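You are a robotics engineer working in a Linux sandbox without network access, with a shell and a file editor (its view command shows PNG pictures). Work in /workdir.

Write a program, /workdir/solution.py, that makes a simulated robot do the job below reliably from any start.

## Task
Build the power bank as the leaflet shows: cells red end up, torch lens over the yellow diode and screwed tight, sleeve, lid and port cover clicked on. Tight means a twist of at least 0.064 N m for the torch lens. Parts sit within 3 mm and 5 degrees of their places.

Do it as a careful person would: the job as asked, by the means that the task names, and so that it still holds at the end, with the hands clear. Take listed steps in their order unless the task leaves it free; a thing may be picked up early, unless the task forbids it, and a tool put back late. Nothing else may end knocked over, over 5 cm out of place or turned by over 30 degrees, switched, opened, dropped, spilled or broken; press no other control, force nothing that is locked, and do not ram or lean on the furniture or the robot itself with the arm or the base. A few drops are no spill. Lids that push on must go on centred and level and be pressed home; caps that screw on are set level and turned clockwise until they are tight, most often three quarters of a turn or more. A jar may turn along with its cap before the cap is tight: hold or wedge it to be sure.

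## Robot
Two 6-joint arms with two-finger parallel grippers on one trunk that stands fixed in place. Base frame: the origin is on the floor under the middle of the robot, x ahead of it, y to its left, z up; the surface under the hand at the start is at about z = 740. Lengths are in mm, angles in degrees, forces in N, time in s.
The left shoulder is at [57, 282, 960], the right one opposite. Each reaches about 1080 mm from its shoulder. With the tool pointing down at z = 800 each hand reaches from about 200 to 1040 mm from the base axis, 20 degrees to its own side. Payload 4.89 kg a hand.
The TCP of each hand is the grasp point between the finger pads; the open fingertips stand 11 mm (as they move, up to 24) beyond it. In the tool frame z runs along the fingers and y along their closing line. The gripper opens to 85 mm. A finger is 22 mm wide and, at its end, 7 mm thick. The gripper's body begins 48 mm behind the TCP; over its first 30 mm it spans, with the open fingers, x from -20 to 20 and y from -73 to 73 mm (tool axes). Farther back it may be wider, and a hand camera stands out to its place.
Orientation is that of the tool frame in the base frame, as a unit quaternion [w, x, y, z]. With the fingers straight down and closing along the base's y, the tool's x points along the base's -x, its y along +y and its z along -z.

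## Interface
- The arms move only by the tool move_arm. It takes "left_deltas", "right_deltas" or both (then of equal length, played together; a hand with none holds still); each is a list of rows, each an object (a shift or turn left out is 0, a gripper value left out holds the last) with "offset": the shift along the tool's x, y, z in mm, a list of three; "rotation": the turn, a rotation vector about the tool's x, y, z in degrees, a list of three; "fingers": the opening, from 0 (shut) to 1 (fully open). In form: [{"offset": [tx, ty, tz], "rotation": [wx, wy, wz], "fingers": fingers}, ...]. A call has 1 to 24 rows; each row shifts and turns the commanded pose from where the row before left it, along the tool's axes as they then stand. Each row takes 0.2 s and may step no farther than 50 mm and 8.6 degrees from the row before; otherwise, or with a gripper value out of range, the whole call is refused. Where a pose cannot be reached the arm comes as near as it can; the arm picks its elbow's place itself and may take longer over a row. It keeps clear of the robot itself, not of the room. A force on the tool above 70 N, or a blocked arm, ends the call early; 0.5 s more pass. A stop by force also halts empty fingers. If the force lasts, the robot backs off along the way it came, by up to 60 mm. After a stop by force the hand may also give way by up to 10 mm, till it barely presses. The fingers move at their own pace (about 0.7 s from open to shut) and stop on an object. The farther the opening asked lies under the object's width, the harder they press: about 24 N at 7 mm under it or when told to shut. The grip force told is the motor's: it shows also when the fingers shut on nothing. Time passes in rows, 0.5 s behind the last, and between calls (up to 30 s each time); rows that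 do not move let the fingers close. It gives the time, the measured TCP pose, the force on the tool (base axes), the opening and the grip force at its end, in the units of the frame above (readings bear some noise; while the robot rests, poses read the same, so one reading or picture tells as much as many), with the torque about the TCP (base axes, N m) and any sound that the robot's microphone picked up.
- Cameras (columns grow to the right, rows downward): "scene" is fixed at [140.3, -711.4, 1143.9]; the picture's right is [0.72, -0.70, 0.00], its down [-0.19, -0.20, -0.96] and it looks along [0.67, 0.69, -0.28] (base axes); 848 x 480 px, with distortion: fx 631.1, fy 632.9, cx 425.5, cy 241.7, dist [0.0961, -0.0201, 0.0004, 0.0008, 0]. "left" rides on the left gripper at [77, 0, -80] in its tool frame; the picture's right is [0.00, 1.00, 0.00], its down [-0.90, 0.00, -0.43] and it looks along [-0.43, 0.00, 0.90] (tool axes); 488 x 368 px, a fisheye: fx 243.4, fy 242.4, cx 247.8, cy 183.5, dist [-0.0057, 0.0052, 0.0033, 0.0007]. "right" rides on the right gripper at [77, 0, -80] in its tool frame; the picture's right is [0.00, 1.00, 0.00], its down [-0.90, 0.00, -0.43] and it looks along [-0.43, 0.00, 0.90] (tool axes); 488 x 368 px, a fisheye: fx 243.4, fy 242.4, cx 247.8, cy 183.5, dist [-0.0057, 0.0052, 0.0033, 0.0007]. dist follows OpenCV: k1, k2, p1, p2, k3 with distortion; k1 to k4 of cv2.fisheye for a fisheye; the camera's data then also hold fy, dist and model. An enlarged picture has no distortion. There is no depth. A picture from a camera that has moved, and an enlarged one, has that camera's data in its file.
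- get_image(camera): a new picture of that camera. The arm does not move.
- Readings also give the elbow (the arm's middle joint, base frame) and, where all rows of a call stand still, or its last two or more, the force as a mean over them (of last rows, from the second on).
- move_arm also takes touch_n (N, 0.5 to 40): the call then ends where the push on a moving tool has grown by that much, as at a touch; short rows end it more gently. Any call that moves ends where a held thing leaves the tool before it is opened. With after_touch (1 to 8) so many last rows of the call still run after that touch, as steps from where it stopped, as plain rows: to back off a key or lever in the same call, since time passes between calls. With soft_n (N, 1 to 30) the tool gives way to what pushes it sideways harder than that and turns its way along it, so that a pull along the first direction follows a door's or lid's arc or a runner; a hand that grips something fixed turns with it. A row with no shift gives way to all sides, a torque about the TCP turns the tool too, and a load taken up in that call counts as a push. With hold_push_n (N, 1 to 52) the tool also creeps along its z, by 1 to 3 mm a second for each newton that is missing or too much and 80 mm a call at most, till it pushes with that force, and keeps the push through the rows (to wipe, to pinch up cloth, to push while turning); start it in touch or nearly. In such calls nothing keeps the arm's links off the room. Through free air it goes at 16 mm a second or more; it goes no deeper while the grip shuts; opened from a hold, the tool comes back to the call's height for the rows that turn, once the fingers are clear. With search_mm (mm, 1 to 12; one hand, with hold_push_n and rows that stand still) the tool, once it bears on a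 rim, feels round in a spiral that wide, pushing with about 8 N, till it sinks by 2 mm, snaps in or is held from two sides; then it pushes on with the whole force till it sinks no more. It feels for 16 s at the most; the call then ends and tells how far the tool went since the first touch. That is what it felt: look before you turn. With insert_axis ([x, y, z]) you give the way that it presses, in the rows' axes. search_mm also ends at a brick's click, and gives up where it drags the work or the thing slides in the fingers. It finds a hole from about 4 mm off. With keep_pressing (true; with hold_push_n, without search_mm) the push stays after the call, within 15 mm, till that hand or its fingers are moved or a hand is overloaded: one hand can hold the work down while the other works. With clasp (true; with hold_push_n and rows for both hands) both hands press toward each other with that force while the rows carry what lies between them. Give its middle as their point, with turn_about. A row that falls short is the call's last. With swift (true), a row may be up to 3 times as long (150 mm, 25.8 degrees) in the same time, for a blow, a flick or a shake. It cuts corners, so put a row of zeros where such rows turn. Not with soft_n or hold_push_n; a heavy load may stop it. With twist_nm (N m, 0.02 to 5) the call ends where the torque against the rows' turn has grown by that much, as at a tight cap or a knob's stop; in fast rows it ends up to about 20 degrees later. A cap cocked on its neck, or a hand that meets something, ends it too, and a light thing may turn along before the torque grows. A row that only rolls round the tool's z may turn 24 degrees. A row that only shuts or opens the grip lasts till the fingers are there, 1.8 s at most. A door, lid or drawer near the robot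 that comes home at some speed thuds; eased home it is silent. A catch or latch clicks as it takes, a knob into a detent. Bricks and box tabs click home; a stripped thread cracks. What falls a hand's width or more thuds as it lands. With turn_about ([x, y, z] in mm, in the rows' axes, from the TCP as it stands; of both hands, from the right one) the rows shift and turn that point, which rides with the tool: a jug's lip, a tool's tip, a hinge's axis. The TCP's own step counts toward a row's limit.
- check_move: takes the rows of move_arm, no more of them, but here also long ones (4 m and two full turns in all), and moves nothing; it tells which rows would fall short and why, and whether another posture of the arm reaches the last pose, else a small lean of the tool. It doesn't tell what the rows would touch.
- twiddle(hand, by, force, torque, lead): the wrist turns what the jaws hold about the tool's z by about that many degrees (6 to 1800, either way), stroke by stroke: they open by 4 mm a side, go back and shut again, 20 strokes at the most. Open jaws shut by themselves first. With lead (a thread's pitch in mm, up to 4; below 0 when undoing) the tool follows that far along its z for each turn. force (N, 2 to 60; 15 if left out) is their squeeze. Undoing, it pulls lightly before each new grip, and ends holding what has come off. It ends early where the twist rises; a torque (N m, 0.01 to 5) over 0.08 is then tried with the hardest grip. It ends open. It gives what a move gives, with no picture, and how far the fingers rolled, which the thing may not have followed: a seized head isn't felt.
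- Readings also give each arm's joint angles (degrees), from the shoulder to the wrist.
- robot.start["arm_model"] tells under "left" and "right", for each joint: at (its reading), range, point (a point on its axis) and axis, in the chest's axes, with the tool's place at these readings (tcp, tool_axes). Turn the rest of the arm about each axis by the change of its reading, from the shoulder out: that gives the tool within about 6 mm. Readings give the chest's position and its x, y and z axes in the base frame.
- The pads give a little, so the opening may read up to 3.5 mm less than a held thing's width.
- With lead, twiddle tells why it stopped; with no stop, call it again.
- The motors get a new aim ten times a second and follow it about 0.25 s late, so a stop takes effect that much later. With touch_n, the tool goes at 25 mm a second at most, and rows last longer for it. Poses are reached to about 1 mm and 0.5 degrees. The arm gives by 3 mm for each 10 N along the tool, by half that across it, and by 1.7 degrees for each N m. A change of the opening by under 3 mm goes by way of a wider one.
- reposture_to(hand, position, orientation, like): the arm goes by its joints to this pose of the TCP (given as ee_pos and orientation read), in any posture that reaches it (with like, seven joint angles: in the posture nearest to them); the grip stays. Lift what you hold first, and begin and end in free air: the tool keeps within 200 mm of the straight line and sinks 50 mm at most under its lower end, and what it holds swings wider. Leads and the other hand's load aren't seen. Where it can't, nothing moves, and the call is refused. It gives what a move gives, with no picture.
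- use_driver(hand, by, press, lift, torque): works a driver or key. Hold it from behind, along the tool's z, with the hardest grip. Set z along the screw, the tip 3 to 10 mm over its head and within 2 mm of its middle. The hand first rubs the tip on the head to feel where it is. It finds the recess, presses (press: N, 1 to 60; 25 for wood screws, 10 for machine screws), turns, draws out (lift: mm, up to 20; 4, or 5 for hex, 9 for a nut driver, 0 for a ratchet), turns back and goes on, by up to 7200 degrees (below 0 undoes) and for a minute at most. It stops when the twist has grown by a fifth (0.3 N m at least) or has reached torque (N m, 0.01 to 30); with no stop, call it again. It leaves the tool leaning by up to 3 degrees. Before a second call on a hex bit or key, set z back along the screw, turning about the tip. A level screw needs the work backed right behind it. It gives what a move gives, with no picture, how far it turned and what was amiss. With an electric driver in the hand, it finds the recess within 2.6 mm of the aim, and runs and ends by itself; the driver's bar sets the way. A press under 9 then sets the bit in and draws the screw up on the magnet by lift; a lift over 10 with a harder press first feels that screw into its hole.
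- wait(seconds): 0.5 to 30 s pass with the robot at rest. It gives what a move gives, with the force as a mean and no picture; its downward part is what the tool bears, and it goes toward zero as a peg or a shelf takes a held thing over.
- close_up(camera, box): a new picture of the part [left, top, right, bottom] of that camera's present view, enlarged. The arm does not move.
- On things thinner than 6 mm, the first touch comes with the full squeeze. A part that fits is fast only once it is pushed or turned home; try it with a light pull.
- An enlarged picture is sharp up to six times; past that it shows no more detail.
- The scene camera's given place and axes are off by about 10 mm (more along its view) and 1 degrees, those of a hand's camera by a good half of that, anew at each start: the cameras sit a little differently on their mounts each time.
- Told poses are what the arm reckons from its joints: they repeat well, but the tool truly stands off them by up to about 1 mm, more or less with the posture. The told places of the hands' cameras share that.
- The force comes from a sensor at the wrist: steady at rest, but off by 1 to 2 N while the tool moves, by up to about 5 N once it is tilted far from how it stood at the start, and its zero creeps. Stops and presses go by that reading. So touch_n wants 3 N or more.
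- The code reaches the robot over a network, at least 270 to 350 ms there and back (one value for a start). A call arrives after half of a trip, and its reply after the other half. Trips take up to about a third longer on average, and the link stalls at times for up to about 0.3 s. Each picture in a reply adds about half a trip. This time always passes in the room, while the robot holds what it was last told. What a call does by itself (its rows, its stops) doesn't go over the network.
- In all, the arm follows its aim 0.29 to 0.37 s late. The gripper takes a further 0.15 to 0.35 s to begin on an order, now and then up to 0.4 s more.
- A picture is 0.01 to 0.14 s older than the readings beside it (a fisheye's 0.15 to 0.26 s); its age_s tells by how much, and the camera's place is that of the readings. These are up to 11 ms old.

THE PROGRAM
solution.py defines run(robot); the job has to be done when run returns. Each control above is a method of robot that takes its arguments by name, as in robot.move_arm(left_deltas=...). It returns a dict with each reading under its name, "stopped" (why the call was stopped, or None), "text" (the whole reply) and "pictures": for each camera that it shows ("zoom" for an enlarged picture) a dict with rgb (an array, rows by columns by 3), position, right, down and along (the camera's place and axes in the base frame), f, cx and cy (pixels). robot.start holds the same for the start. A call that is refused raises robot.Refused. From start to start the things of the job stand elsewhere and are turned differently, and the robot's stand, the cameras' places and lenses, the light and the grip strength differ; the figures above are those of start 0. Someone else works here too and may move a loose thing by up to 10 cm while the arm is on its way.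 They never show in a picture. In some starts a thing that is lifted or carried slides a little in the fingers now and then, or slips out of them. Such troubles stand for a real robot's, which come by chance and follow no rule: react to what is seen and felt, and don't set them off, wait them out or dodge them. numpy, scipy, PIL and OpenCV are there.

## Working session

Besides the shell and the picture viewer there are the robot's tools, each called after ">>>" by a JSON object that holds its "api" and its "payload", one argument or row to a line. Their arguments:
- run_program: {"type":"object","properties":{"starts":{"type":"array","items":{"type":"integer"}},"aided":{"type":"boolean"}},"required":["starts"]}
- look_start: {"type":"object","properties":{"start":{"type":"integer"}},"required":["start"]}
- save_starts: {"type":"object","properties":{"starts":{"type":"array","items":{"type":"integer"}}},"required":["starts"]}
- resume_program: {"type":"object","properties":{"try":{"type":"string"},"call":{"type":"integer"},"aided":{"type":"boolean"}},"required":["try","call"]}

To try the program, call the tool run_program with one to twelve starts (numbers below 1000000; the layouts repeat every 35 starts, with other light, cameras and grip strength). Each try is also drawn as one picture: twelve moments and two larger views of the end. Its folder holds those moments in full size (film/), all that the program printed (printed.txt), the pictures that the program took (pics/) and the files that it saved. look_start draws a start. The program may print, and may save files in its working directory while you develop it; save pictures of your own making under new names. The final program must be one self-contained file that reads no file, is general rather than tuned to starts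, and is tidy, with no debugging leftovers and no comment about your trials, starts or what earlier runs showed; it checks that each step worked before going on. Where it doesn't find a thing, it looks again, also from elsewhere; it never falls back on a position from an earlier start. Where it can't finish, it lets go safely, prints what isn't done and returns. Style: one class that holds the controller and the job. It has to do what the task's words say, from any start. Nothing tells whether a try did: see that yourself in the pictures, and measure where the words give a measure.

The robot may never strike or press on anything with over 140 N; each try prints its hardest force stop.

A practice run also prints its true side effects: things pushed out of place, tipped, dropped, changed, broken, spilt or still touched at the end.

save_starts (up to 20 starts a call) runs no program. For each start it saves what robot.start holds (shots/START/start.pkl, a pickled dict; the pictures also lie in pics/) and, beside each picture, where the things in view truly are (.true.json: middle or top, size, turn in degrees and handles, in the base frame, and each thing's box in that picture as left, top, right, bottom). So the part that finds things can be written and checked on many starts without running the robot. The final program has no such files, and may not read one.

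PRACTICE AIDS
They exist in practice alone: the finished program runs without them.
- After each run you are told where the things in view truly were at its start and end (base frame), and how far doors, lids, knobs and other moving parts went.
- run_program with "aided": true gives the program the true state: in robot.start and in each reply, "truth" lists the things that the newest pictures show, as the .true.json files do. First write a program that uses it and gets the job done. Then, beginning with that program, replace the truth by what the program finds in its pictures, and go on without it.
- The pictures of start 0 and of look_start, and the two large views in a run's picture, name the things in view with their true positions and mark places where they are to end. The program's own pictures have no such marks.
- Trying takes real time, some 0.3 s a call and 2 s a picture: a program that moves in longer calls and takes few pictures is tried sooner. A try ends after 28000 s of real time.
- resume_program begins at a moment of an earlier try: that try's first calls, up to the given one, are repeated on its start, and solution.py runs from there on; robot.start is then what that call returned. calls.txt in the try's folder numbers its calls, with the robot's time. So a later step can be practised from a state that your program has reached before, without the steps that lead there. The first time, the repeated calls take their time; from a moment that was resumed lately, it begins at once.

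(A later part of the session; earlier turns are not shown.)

```bash
cd /workdir; sed -n 331,760p src/f_class.py
```

```text
        return chosen

    def examine(self, views, part):
        """How a part, lying any way up near where it was thought to be, best fits several pictures at once."""
        kind, others, middle = part.kind, self.things(part), middle_of(part.kind, part.pose)
        ground = rigid(*middle[:2], max(self.ground(middle), lowest(solids_of(part)) - 12))
        singles = [fit for view in views for fit in glimpses(view, kind, [ground], 25, others)]
        fits = [fit_freely(views, kind, start.model, start.pose, others, (8, 6, 4, 3, 2, 1.5, 1, 1))
                for start in self.likeliest(part, singles, 16, 20)]
        fits += [fit_freely(views, kind, model, pose, others, (4, 3, 2, 1.5, 1, 1))
                 for model in kind.models for pose in (part.pose, part.pose @ rigid(yaw=180))]
        fit = first_of(self.likeliest(part, fits, 1, 6))
        if fit and not kind.period and 80 < slant(fit.pose[:3, 2]) < 100:
            fit.score = score_if_rocking(views, fit, others)
        return fit

    def inspect(self, arm, part):
        """Looks from several sides how a part lies; tells whether it is about where it was thought to be.

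        Where the hand has come away empty before, it takes a better likeness to believe it.
        """
        middle, radius = middle_of(part.kind, part.pose), max(size_of(part.kind) + 30, 60)
        sides = ((-100, 0, 10), (-50, -5, 20), (0, -5, 20), (50, -5, 20), (100, 0, 10))
        fit = self.examine([self.visit(arm, middle, 220, radius, *side) for side in sides], part)
        doubt = 0.03 * sum(norm(failed[:2, 3] - middle[:2]) < 30 for failed in self.failed_grips)
        if not fit or fit.score < FAIR_SCORE + doubt:
            return False
        part.pose, part.model = self.levelled(part.kind, fit.pose), fit.model
        return True

    def search(self, kind, spots):
        """Looks over spots of the bench for a missing part, and closely at whatever resembles it."""
        part, inspected = Record(kind=kind, fitted=False), []
        for spot in spots:
            view = self.overlook(*spot)
            grounds = [shifted(view.middle, height * UP) for height in (0, 25, 70)]
            fits = glimpses(view, kind, grounds, 160, self.things())
            for fit in self.likeliest(part, fits, 3, 20):
                part.pose, middle = fit.pose, middle_of(kind, fit.pose)
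                if fit.score > FAINT_SCORE and all(norm(middle - other) > 15 for other in inspected):
                    inspected.append(middle)
                    if self.inspect(self.nearest_arm(middle), part):
                        self.parts.append(part)
                        return

    def retrieve(self, kind):
        """Looks for a part that was just lost; when no other one is left, all over the bench."""
        if self.last_seen and self.missing(kind.name):
            points = carried(inv(self.bench), self.last_seen)
            self.search(kind, [(x, y, turn) for turn in (0, 60, -60) for x, y, _ in points])
        self.last_seen = []
        if not self.loose(kind):
            self.search(kind, SEARCH + FAR_SEARCH)
        if not self.loose(kind):
            raise RuntimeError(f"the {kind.name} was not found")

    # Planning

    def easiest(self, arm, tools, solids, obstacles, like, rise, spare):
        """The cost and the pose of that tool pose to which the arm comes down most easily.

        Its last way, so high, has to be straight, with that much stretch to spare.
        """
        ranked, best = [], (np.inf, None)
        for tool in downward(tools):
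            joints = posture(arm, tool)
            slack = min(joints.slack, posture(arm, shifted(tool, rise * UP)).slack)
            if slack >= spare and abs(joints.roll) < 168 and joints.height > -60:
                rolling = abs(joints.roll) + (0 if like is None else abs(joints.roll - posture(arm, like).roll))
                failures = sum(norm(tool[:3, 3] - failed[:3, 3]) < 10 and abs(tool[:3, 1] @ failed[:3, 1]) > 0.94
                               for failed in self.failed_grips)
                stretch = max(15 - slack, 0) / 5 + norm(tool[:3, 3] - arm.base) / 100
                ranked.append((rolling / 60 + stretch + 8 * failures, tool))
        for cost, tool in sorted(ranked, key=lambda entry: entry[0]):
            if cost < best[0]:
                way = np.vstack([posed(pose, solids) for pose in column(arm, tool, 75)])
                gap = clearance(way, obstacles, 8)
                cost += 3 * max(3 - gap, 0) + (8 - gap) / 3 if gap > 0.2 else np.inf
                best = (cost, tool) if cost < best[0] else best
        return best

    def way_to_pick(self, arm, part, grasp, poses, like=None, spare=2):
        obstacles = np.vstack([posed(self.bench, FLOOR), posed(rigid(z=6 * grasp.scrapes), self.things(part))])
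        hand = hand_solids(grasp.opening, grasp.width)
        return self.easiest(arm, poses @ grasp.tool, hand, obstacles, like, 20, spare)

    def way_to_place(self, arm, part, grasp, places, fitting, spare=2):
        rise = 5 + fitting * max(step.lead for step in STEPS if step.name == part.kind.name)
        fingers = NOTHING if fitting else posed(rigid(z=-3.5), finger_solids(grasp.width + 14, grasp.width))
        return self.easiest(arm, placing_tools(places, grasp.hold), np.vstack([HAND_BODY, fingers]),
                            self.obstacles(part), arm.aim, rise, spare)

    def plan(self, part, places, fitting):
        """The handiest arm and grasp to bring a part to one of the places, or None."""
        best, poses = Record(cost=np.inf), same_poses(part.kind, part.pose)
        if not part.kind.period and 30 < slant(part.pose[:3, 2]) < 150:
            poses = [part.pose @ rigid(yaw=yaw) for yaw in ((0, 180) if slant(part.pose[:3, 2]) < 60 else (0,))]
        suitable = [grasp for grasp in grasps(part, fitting) if len(placing_tools(places, grasp.hold))]
        for grasp, arm in itertools.product(suitable, self.arms):
            cost = grasp.cost + 2 * (not self.stack_view or self.stack_view.arm is not arm)
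            if (cost + 12 < best.cost and self.way_to_pick(arm, part, grasp, poses, None, 4)[1] is not None
                    and clearance(hand_solids(grasp.width + 2), posed(grasp.hold, part.kind.solids)) > 0):
                place_cost, place = self.way_to_place(arm, part, grasp, places, fitting, 6)
                if cost + place_cost + 6 < best.cost:
                    pick_cost, pick = self.way_to_pick(arm, part, grasp, poses, place, 4)
                    cost += place_cost + pick_cost
                    if cost < best.cost:
                        best = Record(cost=cost, part=part, arm=arm, grasp=grasp, pick=pick, place=place)
        return best if best.cost < np.inf else None

    def places_aside(self, kind):
        """Lists of places on the table with room for the fingers, from upright ones to overturned ones."""
        others = np.vstack([solids_of(part) for part in self.parts])
        spots = [self.bench @ rigid(x, y, -MAT.thickness) for x, y in PUT_DOWN_SPOTS]
        spots = [spot for spot in spots if clearance(posed(spot, post(2 * size_of(kind) + 30, 0, 80)), others) > 0]
        steep = TOPPLING if kind.height < 3 else ON_RIDGE if kind.name == "port cover" else ON_END
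        ways = [UPRIGHT, LEANING if kind.height < 20 else [], steep, ON_SIDE + UPSIDE_DOWN]
        return [np.array([spot @ rigid(yaw=yaw) @ resting(kind, turn)
                          for turn in turns for spot in spots[:3] for yaw in range(0, 360, 30)])
                for turns in ways if turns and spots]

    def ways_out(self, part):
        """Level shifts that bring a part, past everything, to where the fingers have room; the shortest first."""
        kind, others, middle = part.kind, self.things(part), middle_of(part.kind, part.pose)
        length, width = 2 * kind.solids[:, 12:14].max(0)
        for distance, skew, angle in itertools.product(range(25, 110, 12), (0, 12, -12), range(0, 360, 90)):
            shift = distance * rigid(yaw=heading(part.pose[:3, 0]) + angle + skew)[:3, 0]
            way = np.vstack([posed(rigid(*share * shift[:2], 2) @ part.pose, kind.solids)
                             for share in np.linspace(0.1, 1, 10)])
            end = rigid(*(middle + shift)[:2], self.ground(middle), heading(part.pose[:3, 0]))
            room = max(clearance(posed(end, slab(30, width + 28, 2, 40, x * length)), self.obstacles(part))
                       for x in (-0.35, 0, 0.35))
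            if self.ground(middle + shift) <= self.ground(middle) and clearance(way, others) > -2 and room > 1:
                yield shift

    def plan_pushing(self, part, place):
        """How the shut fingers can push a flat part into its place, if that is near, or else into the open."""
        kind, middle = part.kind, middle_of(part.kind, part.pose)
        if not kind.period or kind.height > 30 or abs(part.pose[2, 2]) < 0.8:
            return None
        home = (middle_of(kind, place) - middle) * (1, 1, 0)
        shifts, climb = ([home], 4 * UP) if norm(home) < 25 else (self.ways_out(part), 0 * UP)
        for shift in shifts:
            ahead, stroke = unit(shift), shift + 8 * unit(shift)
            obstacles = np.vstack([posed(rigid(*-share * stroke - climb), self.things(part))
                                   for share in np.linspace(0, 1, 5)])
            depth = min(kind.solids[:, 12:14].max(0) / (abs(ahead @ part.pose[:3, :2]) + 1e-6))
            for aside, arm in itertools.product((0, 5, -5, 10, -10), self.arms):
                rim = aside * np.cross(UP, ahead) - depth * ahead
                rim = middle + rim - UP * (rim @ part.pose[:3, 2] / part.pose[2, 2] + kind.height / 2 + 2.5)
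                spot = rim - 15 * ahead
                spot[2] = max(spot[2], self.ground(middle), self.ground(spot))
                tools = [rigid(*spot, heading(ahead) + yaw) @ FINGERS_DOWN @ rigid(pitch=tilt)
                         @ rigid(11 * np.sign(tilt), z=-finger_length(0))
                         for yaw in (90, -90) for tilt in (0, 8, -8, 16, -16, 24, -24)]
                tools = [tool for tool in tools if posture(arm, shifted(tool, stroke)).slack > 3]
                _, tool = self.easiest(arm, np.reshape(tools, (-1, 4, 4)), hand_solids(0), obstacles, None, 20, 3)
                if tool is not None:
                    return Record(part=part, arm=arm, tool=tool, shift=shift, stroke=stroke)
        return None

    # Handling

    def glance(self, arm, part):
        """Tells whether one picture shows the part where it was thought to be, and corrects its pose."""
        kind = part.kind
        view = self.look(arm, middle_of(kind, part.pose), size_of(kind) + 18)
        if part.model:
            fit = fit_model([view], part.model, part.pose, [0.5] * 6, self.things(part), reaches=(2, 1.5, 1, 1))
            pose = self.levelled(kind, fit.pose) if fit.score > FAIR_SCORE else None
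        else:
            pose = first_of(fit.pose for fit in self.detect(view, kind, part.pose, 12, self.obstacles(part), 2))
        if pose is not None:
            part.pose = pose
        return pose is not None

    def pick(self, plan):
        """Looks at the part once more and takes it."""
        arm, part, grasp = plan.arm, plan.part, plan.grasp
        self.travel(arm, plan.pick, grasp.opening)
        in_sight = self.glance(arm, part)
        if not in_sight and not self.inspect(arm, part):
            self.lose(part, "was not where it had been seen")
        part.pose = nearest(same_poses(part.kind, part.pose), plan.pick @ inv(grasp.tool))
        _, tool = self.way_to_pick(arm, part, grasp, [part.pose])
        if tool is None:
            raise InterruptedError(f"the {part.kind.name} needs another grasp")
        if not in_sight:
            self.travel(arm, tool, grasp.opening)
        self.failed_grips.append(tool)
        if not self.lower(arm, tool):
            self.lose(part, "could not be reached")
        if grasp.scrapes:
            self.lower(arm, shifted(tool, -5 * UP), 1, 3, near=10)
        self.grip(arm, 0)
        if abs(self.opening(arm) - grasp.width) > 3:
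            self.let_go(arm, max(grasp.opening, self.opening(arm) + 8))
            self.lose(part, "was not caught")
        self.failed_grips.pop()
        arm.load, part.hold, part.width, part.model = part, grasp.hold, grasp.width, None

    def lose(self, part, reason):
        self.forget(part)
        self.last_seen.append(part.pose[:3, 3])
        raise InterruptedError(f"the {part.kind.name} {reason}")

    def let_go(self, arm, opening):
        if arm.load:
            arm.load.pose, arm.load = self.tool_pose(arm) @ arm.load.hold, None
        self.move(arm, [opening, *column(arm, arm.aim, 30)[:1]], step=10, rest=0)

    def measure_hold(self, arm):
        """Looks how the part lies in the fingers; tells whether it could be seen."""
        part, tool = arm.load, self.tool_pose(arm)
        guess, others = tool @ part.hold, self.obstacles()
        view = self.look(arm, carried(guess, part.kind.height / 2 * UP), size_of(part.kind) + 12)
        spread = [3, 0.5, 1, 0.5, 3, 1] if size_of(part.kind) > 30 else [3, 0.5, 0.3, 0.3, 0.3, 1]
        pose = self.measure(view, part.kind, guess, spread, others, 10, 0.2, FAIR_SCORE)
        if pose is not None:
            part.hold = inv(tool) @ pose
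        return pose is not None

    def put_aside(self, arm):
        """Puts the held part on a free place of the table, as near to upright as the hand can turn it."""
        part = arm.load
        tool = first_of(self.way_to_place(arm, part, part, places, False)[1] for places in self.places_aside(part.kind))
        if tool is None:
            raise RuntimeError(f"there is no room to put the {part.kind.name} down")
        place = tool @ part.hold
        self.travel(arm, tool)
        self.lower(arm, shifted(tool, 10 * UP))
        self.lower(arm, shifted(tool, -8 * UP), 1.5, 3, near=30)
        self.let_go(arm, part.width + 14)
        part.pose = place
        if slant(place[:3, 2]) > 1 and not self.inspect(arm, part):
            self.lose(part, "did not stay where it was put")

    def push(self, plan):
        """Pushes a part along; the fingers climb by small steps over a rim that is in their way."""
        arm, part, ahead = plan.arm, plan.part, unit(plan.shift)
        self.pushes += 1
        self.travel(arm, plan.tool, 1)
        if self.lower(arm, shifted(plan.tool, 3 * UP)):
            self.lower(arm, shifted(plan.tool, -2 * UP), 1, 3, near=10)
            end = shifted(arm.aim, plan.stroke)
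            for _ in range(10):
                if self.move(arm, [end], step=3, touch_n=8):
                    break
                end = shifted(end, 0.7 * UP)
                self.move(arm, [shifted(arm.aim, (end[2, 3] - arm.aim[2, 3]) * UP - 3 * ahead)])
            self.move(arm, [shifted(arm.aim, 4 * (UP - ahead))])
            part.pose = shifted(part.pose, plan.shift)
        if not self.inspect(arm, part):
            self.lose(part, "did not go where it was pushed")

    def sight_stack(self, step, plan):
        """Measures the part that the next one goes on, with the hand turned as it will be for fitting it."""
        arm, kind, view = plan.arm, step.on, self.stack_view
        guess = self.stack @ rigid(z=LEVELS[kind.name])
        top = carried(guess, kind.height * UP)
        fresh = view and view.arm is arm and norm(turn_between(view.tool, plan.place)) < 45
        for turn in (None, 40, -40):
            if turn:
                view = self.visit(arm, top, 190, 85, turn)
            elif not fresh:
                self.travel(arm, shifted(plan.place, 60 * UP), 85)
                view = self.stack_view = self.look(arm, top, 85)
            pose = self.measure(view, kind, guess, [2, 2, 0.7, 0.3, 0.3, 1], grown(self.obstacles(), -1), 4)
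            if pose is not None:
                self.stack = rigid(*pose[:2, 3], self.bench[2, 3], heading(pose[:3, 0]))
                return
        self.stack_view, self.last_seen = None, [top]
        raise InterruptedError(f"the {kind.name} was not seen in its place")

    def insert(self, arm, step, place):
        """Slides the held part into its place, feeling around where it catches."""
        part = arm.load
        if not self.measure_hold(arm):
            raise InterruptedError(f"the {step.name} was not seen in the fingers")
        _, tool = self.way_to_place(arm, part, part, [place], True)
        if tool is None:
            raise InterruptedError(f"the {step.name} lies badly in the fingers")
        tips = lowest(posed(tool, finger_solids(self.opening(arm))))
        tool = shifted(tool, UP * max(place[2, 3] + step.ledge - tips, 0))
        entry = shifted(tool, UP * (step.lead + 3))
        self.zero_force(arm, column(arm, entry, max(arm.aim[2, 3] - entry[2, 3], 0)))
        beyond = 0 if step.falls else 3
        play = 2 + (THREAD_LENGTH if step.screws else 3 if step.clicks else 0)
        for x, y in FEELING:
            if self.lower(arm, shifted(tool, (x, y, -beyond)), 3 if step.lead > 20 else 2, 3, beyond + play):
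                return
        raise InterruptedError(f"the {step.name} did not go in")

    def click_home(self, arm, step, since):
        """Presses, giving way sideways, until the catch takes; tells whether it bears a pull or was heard to take."""
        for _ in range(20):
            force = self.force(arm)
            if self.latched(since) and force[2] > 2 or force[2] > step.clicks:
                break
            self.move(arm, [shifted(arm.aim, (0.1 * force[0], 0.1 * force[1], -1.5))], rest=3)
        if not step.pull:
            return self.latched(since)
        self.ease(arm)
        resting = arm.aim
        self.ease(arm, step.pull)
        holds = self.force(arm)[2] < -3
        self.move(arm, [resting], step=2, rest=2)
        return holds

    def screw_on(self, arm):
        """Runs the lens down its thread and tells whether it came to the measured twist.

        The grip stays light, since a hard one can lever the sleeve out of its catch.
        """
        part, since = arm.load, len(self.sounds)
        part.pose, arm.load = self.tool_pose(arm) @ part.hold, None
        self.grip(arm, part.width + 8)
        for _ in range(5):
            self.call("twiddle", hand=arm.name, by=500, torque=0.04, lead=THREAD_PITCH, force=8)
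            if self.reading["stopped"]:
                break
        arm.aim = self.tool_pose(arm)
        if "pop" in self.sounds[since:]:
            return False
        self.move(arm, [arm.aim @ rigid(yaw=min(posture(arm, arm.aim).roll + 60, 0))], rest=6)
        slack = self.twist(arm)
        self.grip(arm, part.width - 5.5)
        before = 0.0
        for _ in range(30):
            self.move(arm, [arm.aim @ rigid(yaw=3)], rest=5)
            twist = self.twist(arm) - slack
            if min(before, twist) > LENS_TORQUE or twist > 1.4 * LENS_TORQUE:
                return True
            before = twist
        return False

    def reseat(self, step):
        """Grips a clicked part as it was gripped before and presses it home; tells whether it holds."""
        arm, tool, width = self.seats[step.name]
        self.travel(arm, tool, width + 16)
        if not self.lower(arm, tool):
            return False
        self.zero_force(arm)
        since = len(self.sounds)
        self.grip(arm, 0)
        holds = self.click_home(arm, step, since) or not step.pull
        self.let_go(arm, width + 12)
        return holds

    def secure(self):
        """Goes over the clicked parts for as long as a catch is heard to let go."""
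        for _ in range(5):
            since = len(self.sounds)
            if "pop" not in self.sounds[self.sounds_settled:]:
                return
            self.stack_view = None
            if all(self.reseat(step) for step in STEPS[:self.steps_done] if step.clicks):
                self.sounds_settled = since
        raise RuntimeError("the case does not stay shut")

    def confirm(self, arm, part, place):
        """Looks whether the part sits in its place."""
        kind, top = part.kind, carried(self.stack, (place[2, 3] - self.stack[2, 3] + part.kind.height) * UP)
        self.travel(arm, shifted(arm.aim, 35 * UP), 85)
        view = self.stack_view = self.look(arm, top, 85)
        spread = [2, 2, 2, 2, 2, 2] if kind.period else [2, 2, 0.5, 0.1, 0.1, 1]
        for turn in (40, -40, None):
            pose = self.measure(view, kind, place, spread, grown(self.obstacles(part), -1))
            if pose is not None and sits(kind, pose, place):
                part.pose = pose
                return
            if turn:
                view = self.visit(arm, top, 190, 85, turn)
        self.lose(part, "was not seen to sit right")

    # The job

    def fasten(self, arm, step, since):
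        """Clicks or screws the held part on where its step says so, and lets go of it.

        A part whose catch has not been heard at all stays in the hand, to be set in anew.
        """
        width, fast = arm.load.width, True
        if step.clicks:
            fast = self.click_home(arm, step, since)
            self.seats[step.name] = arm, self.tool_pose(arm), width
        if step.screws:
            fast = self.screw_on(arm)
        if fast or step.screws or self.sounds[since:]:
            self.let_go(arm, width + 12)
        if not fast:
            raise InterruptedError(f"the {step.name} is not fast yet")

    def fit(self, step, plan):
        arm, part = plan.arm, plan.part
        self.sight_stack(step, plan)
        self.pick(plan)
        place = nearest(same_poses(part.kind, self.stack @ step.offset), plan.place @ part.hold)
        self.travel(arm, place @ inv(part.hold))
        since, self.stack_view = len(self.sounds), None
        self.insert(arm, step, place)
        self.fasten(arm, step, since)
        part.pose = place
        self.confirm(arm, part, place)
        part.fitted = True

    def adopt(self, step, part, places):
        """Finishes a step whose part has turned out to be in its place already."""
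        self.stack_view = None
        if step.clicks or step.screws:
            plan = self.plan(part, places, True)
            if not plan:
                raise RuntimeError(f"the {step.name} cannot be gripped in its place")
            since = len(self.sounds)
            self.pick(plan)
            self.fasten(plan.arm, step, since)
        part.fitted = True

    def plan_aside(self, parts):
        return first_of(self.plan(part, places, False) for places in self.places_aside(parts[0].kind) for part in parts)

    def rearrange(self, parts, place):
        """Brings one of the parts to where it can be taken better, or else takes a neighbour away."""
        plan = self.plan_aside(parts)
        pushing = not plan and self.pushes < 4 and first_of(self.plan_pushing(part, place) for part in parts)
        if pushing:
            self.push(pushing)
            return
        around = sorted((clearance(solids_of(part), solids_of(other), 90), number)
                        for part in parts for number, other in enumerate(self.parts)
```

```bash
cd /workdir; sed -n 761,900p src/f_class.py; head -30 solution.py
```

```text
                        if not other.fitted and other.kind is not part.kind)
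        for gap, number in around:
            if not plan and gap < 90:
                plan = self.plan_aside([self.parts[number]])
        if not plan:
            self.failed_grips.append(parts[0].pose)
            self.lose(parts[0], "cannot be gripped where it lies")
        self.pick(plan)
        self.put_aside(plan.arm)

    def attempt(self, step):
        """Fits the step's part, or else makes it easier to fit; tells whether the step is done."""
        kind = KINDS[step.name]
        places = same_poses(kind, self.stack @ step.offset)
        loose = sorted(self.loose(kind), key=lambda part: norm(part.pose[:3, 3] - self.stack[:3, 3]))
        on_stack = [part for part in loose if clearance(solids_of(part), posed(self.stack, OVER_THE_JIG)) < 0]
        for part in on_stack:
            if sits(kind, part.pose, places[0], 5 if step.clicks or step.screws else 2.7):
                self.adopt(step, part, places)
                return True
        handy = [part for part in loose if not on_stack and (kind.period or slant(part.pose[:3, 2]) < 8)]
        plan = first_of(self.plan(part, places, True) for part in handy)
        if plan:
            self.fit(step, plan)
            return True
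        self.rearrange(on_stack or loose, places[0])
        return False

    def empty_hands(self):
        for arm in self.arms:
            if arm.load:
                self.put_aside(arm)

    def carry_out(self, step):
        self.failed_grips, self.pushes = [], 0
        for _ in range(ATTEMPTS):
            try:
                self.empty_hands()
                self.secure()
                self.retrieve(KINDS[step.name])
                if self.attempt(step):
                    return
            except InterruptedError as trouble:
                print(f"Trying again: {trouble}.")
        raise RuntimeError(f"the {step.name} could not be fitted")

    def prepare(self):
        for arm in self.arms:
            self.travel(arm, arm.home)
        self.find_jig()
        for arm in self.arms:
            self.calibrate(arm)
        self.survey()

    def withdraw(self):
        """Puts down what the hands hold and takes them clear of the bench."""
        for _ in range(3):
            try:
                self.empty_hands()
                for arm in self.arms:
                    self.travel(arm, arm.home)
                return
            except (RuntimeError, InterruptedError) as trouble:
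                print(f"While withdrawing: {trouble}.")

    def build(self):
        try:
            self.prepare()
            for step in STEPS[self.steps_done:]:
                self.carry_out(step)
                self.steps_done += 1
            self.secure()
            print("The power bank is built.")
        except (RuntimeError, InterruptedError) as trouble:
            left = [step.name for step in STEPS[self.steps_done:]] or ["the last check of the catches"]
            print(f"Stopped: {trouble}. Not done: {', '.join(left)}.")
        self.withdraw()


def run(robot):
    PowerBankBuilder(robot).build()
"""Builds the power bank of the leaflet with two arms and their hand cameras.

Lengths are in mm, angles in degrees and forces in N. Poses are 4 x 4 matrices. A part's own
frame lies in the middle of its underside, with x along its long side and z up.
"""
import itertools
import re
from types import SimpleNamespace as Record

import cv2
import numpy as np
from scipy.optimize import least_squares
from scipy.spatial.transform import Rotation

inv = np.linalg.inv
norm = np.linalg.norm

UP = np.array([0.0, 0.0, 1.0])
FINGERS_DOWN = np.diag([-1.0, 1.0, -1.0, 1.0])


# Poses

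def frame(position, axes):
    pose = np.eye(4)
    pose[:3, :3], pose[:3, 3] = axes, position
    return pose


def rigid(x=0.0, y=0.0, z=0.0, yaw=0.0, pitch=0.0):
```

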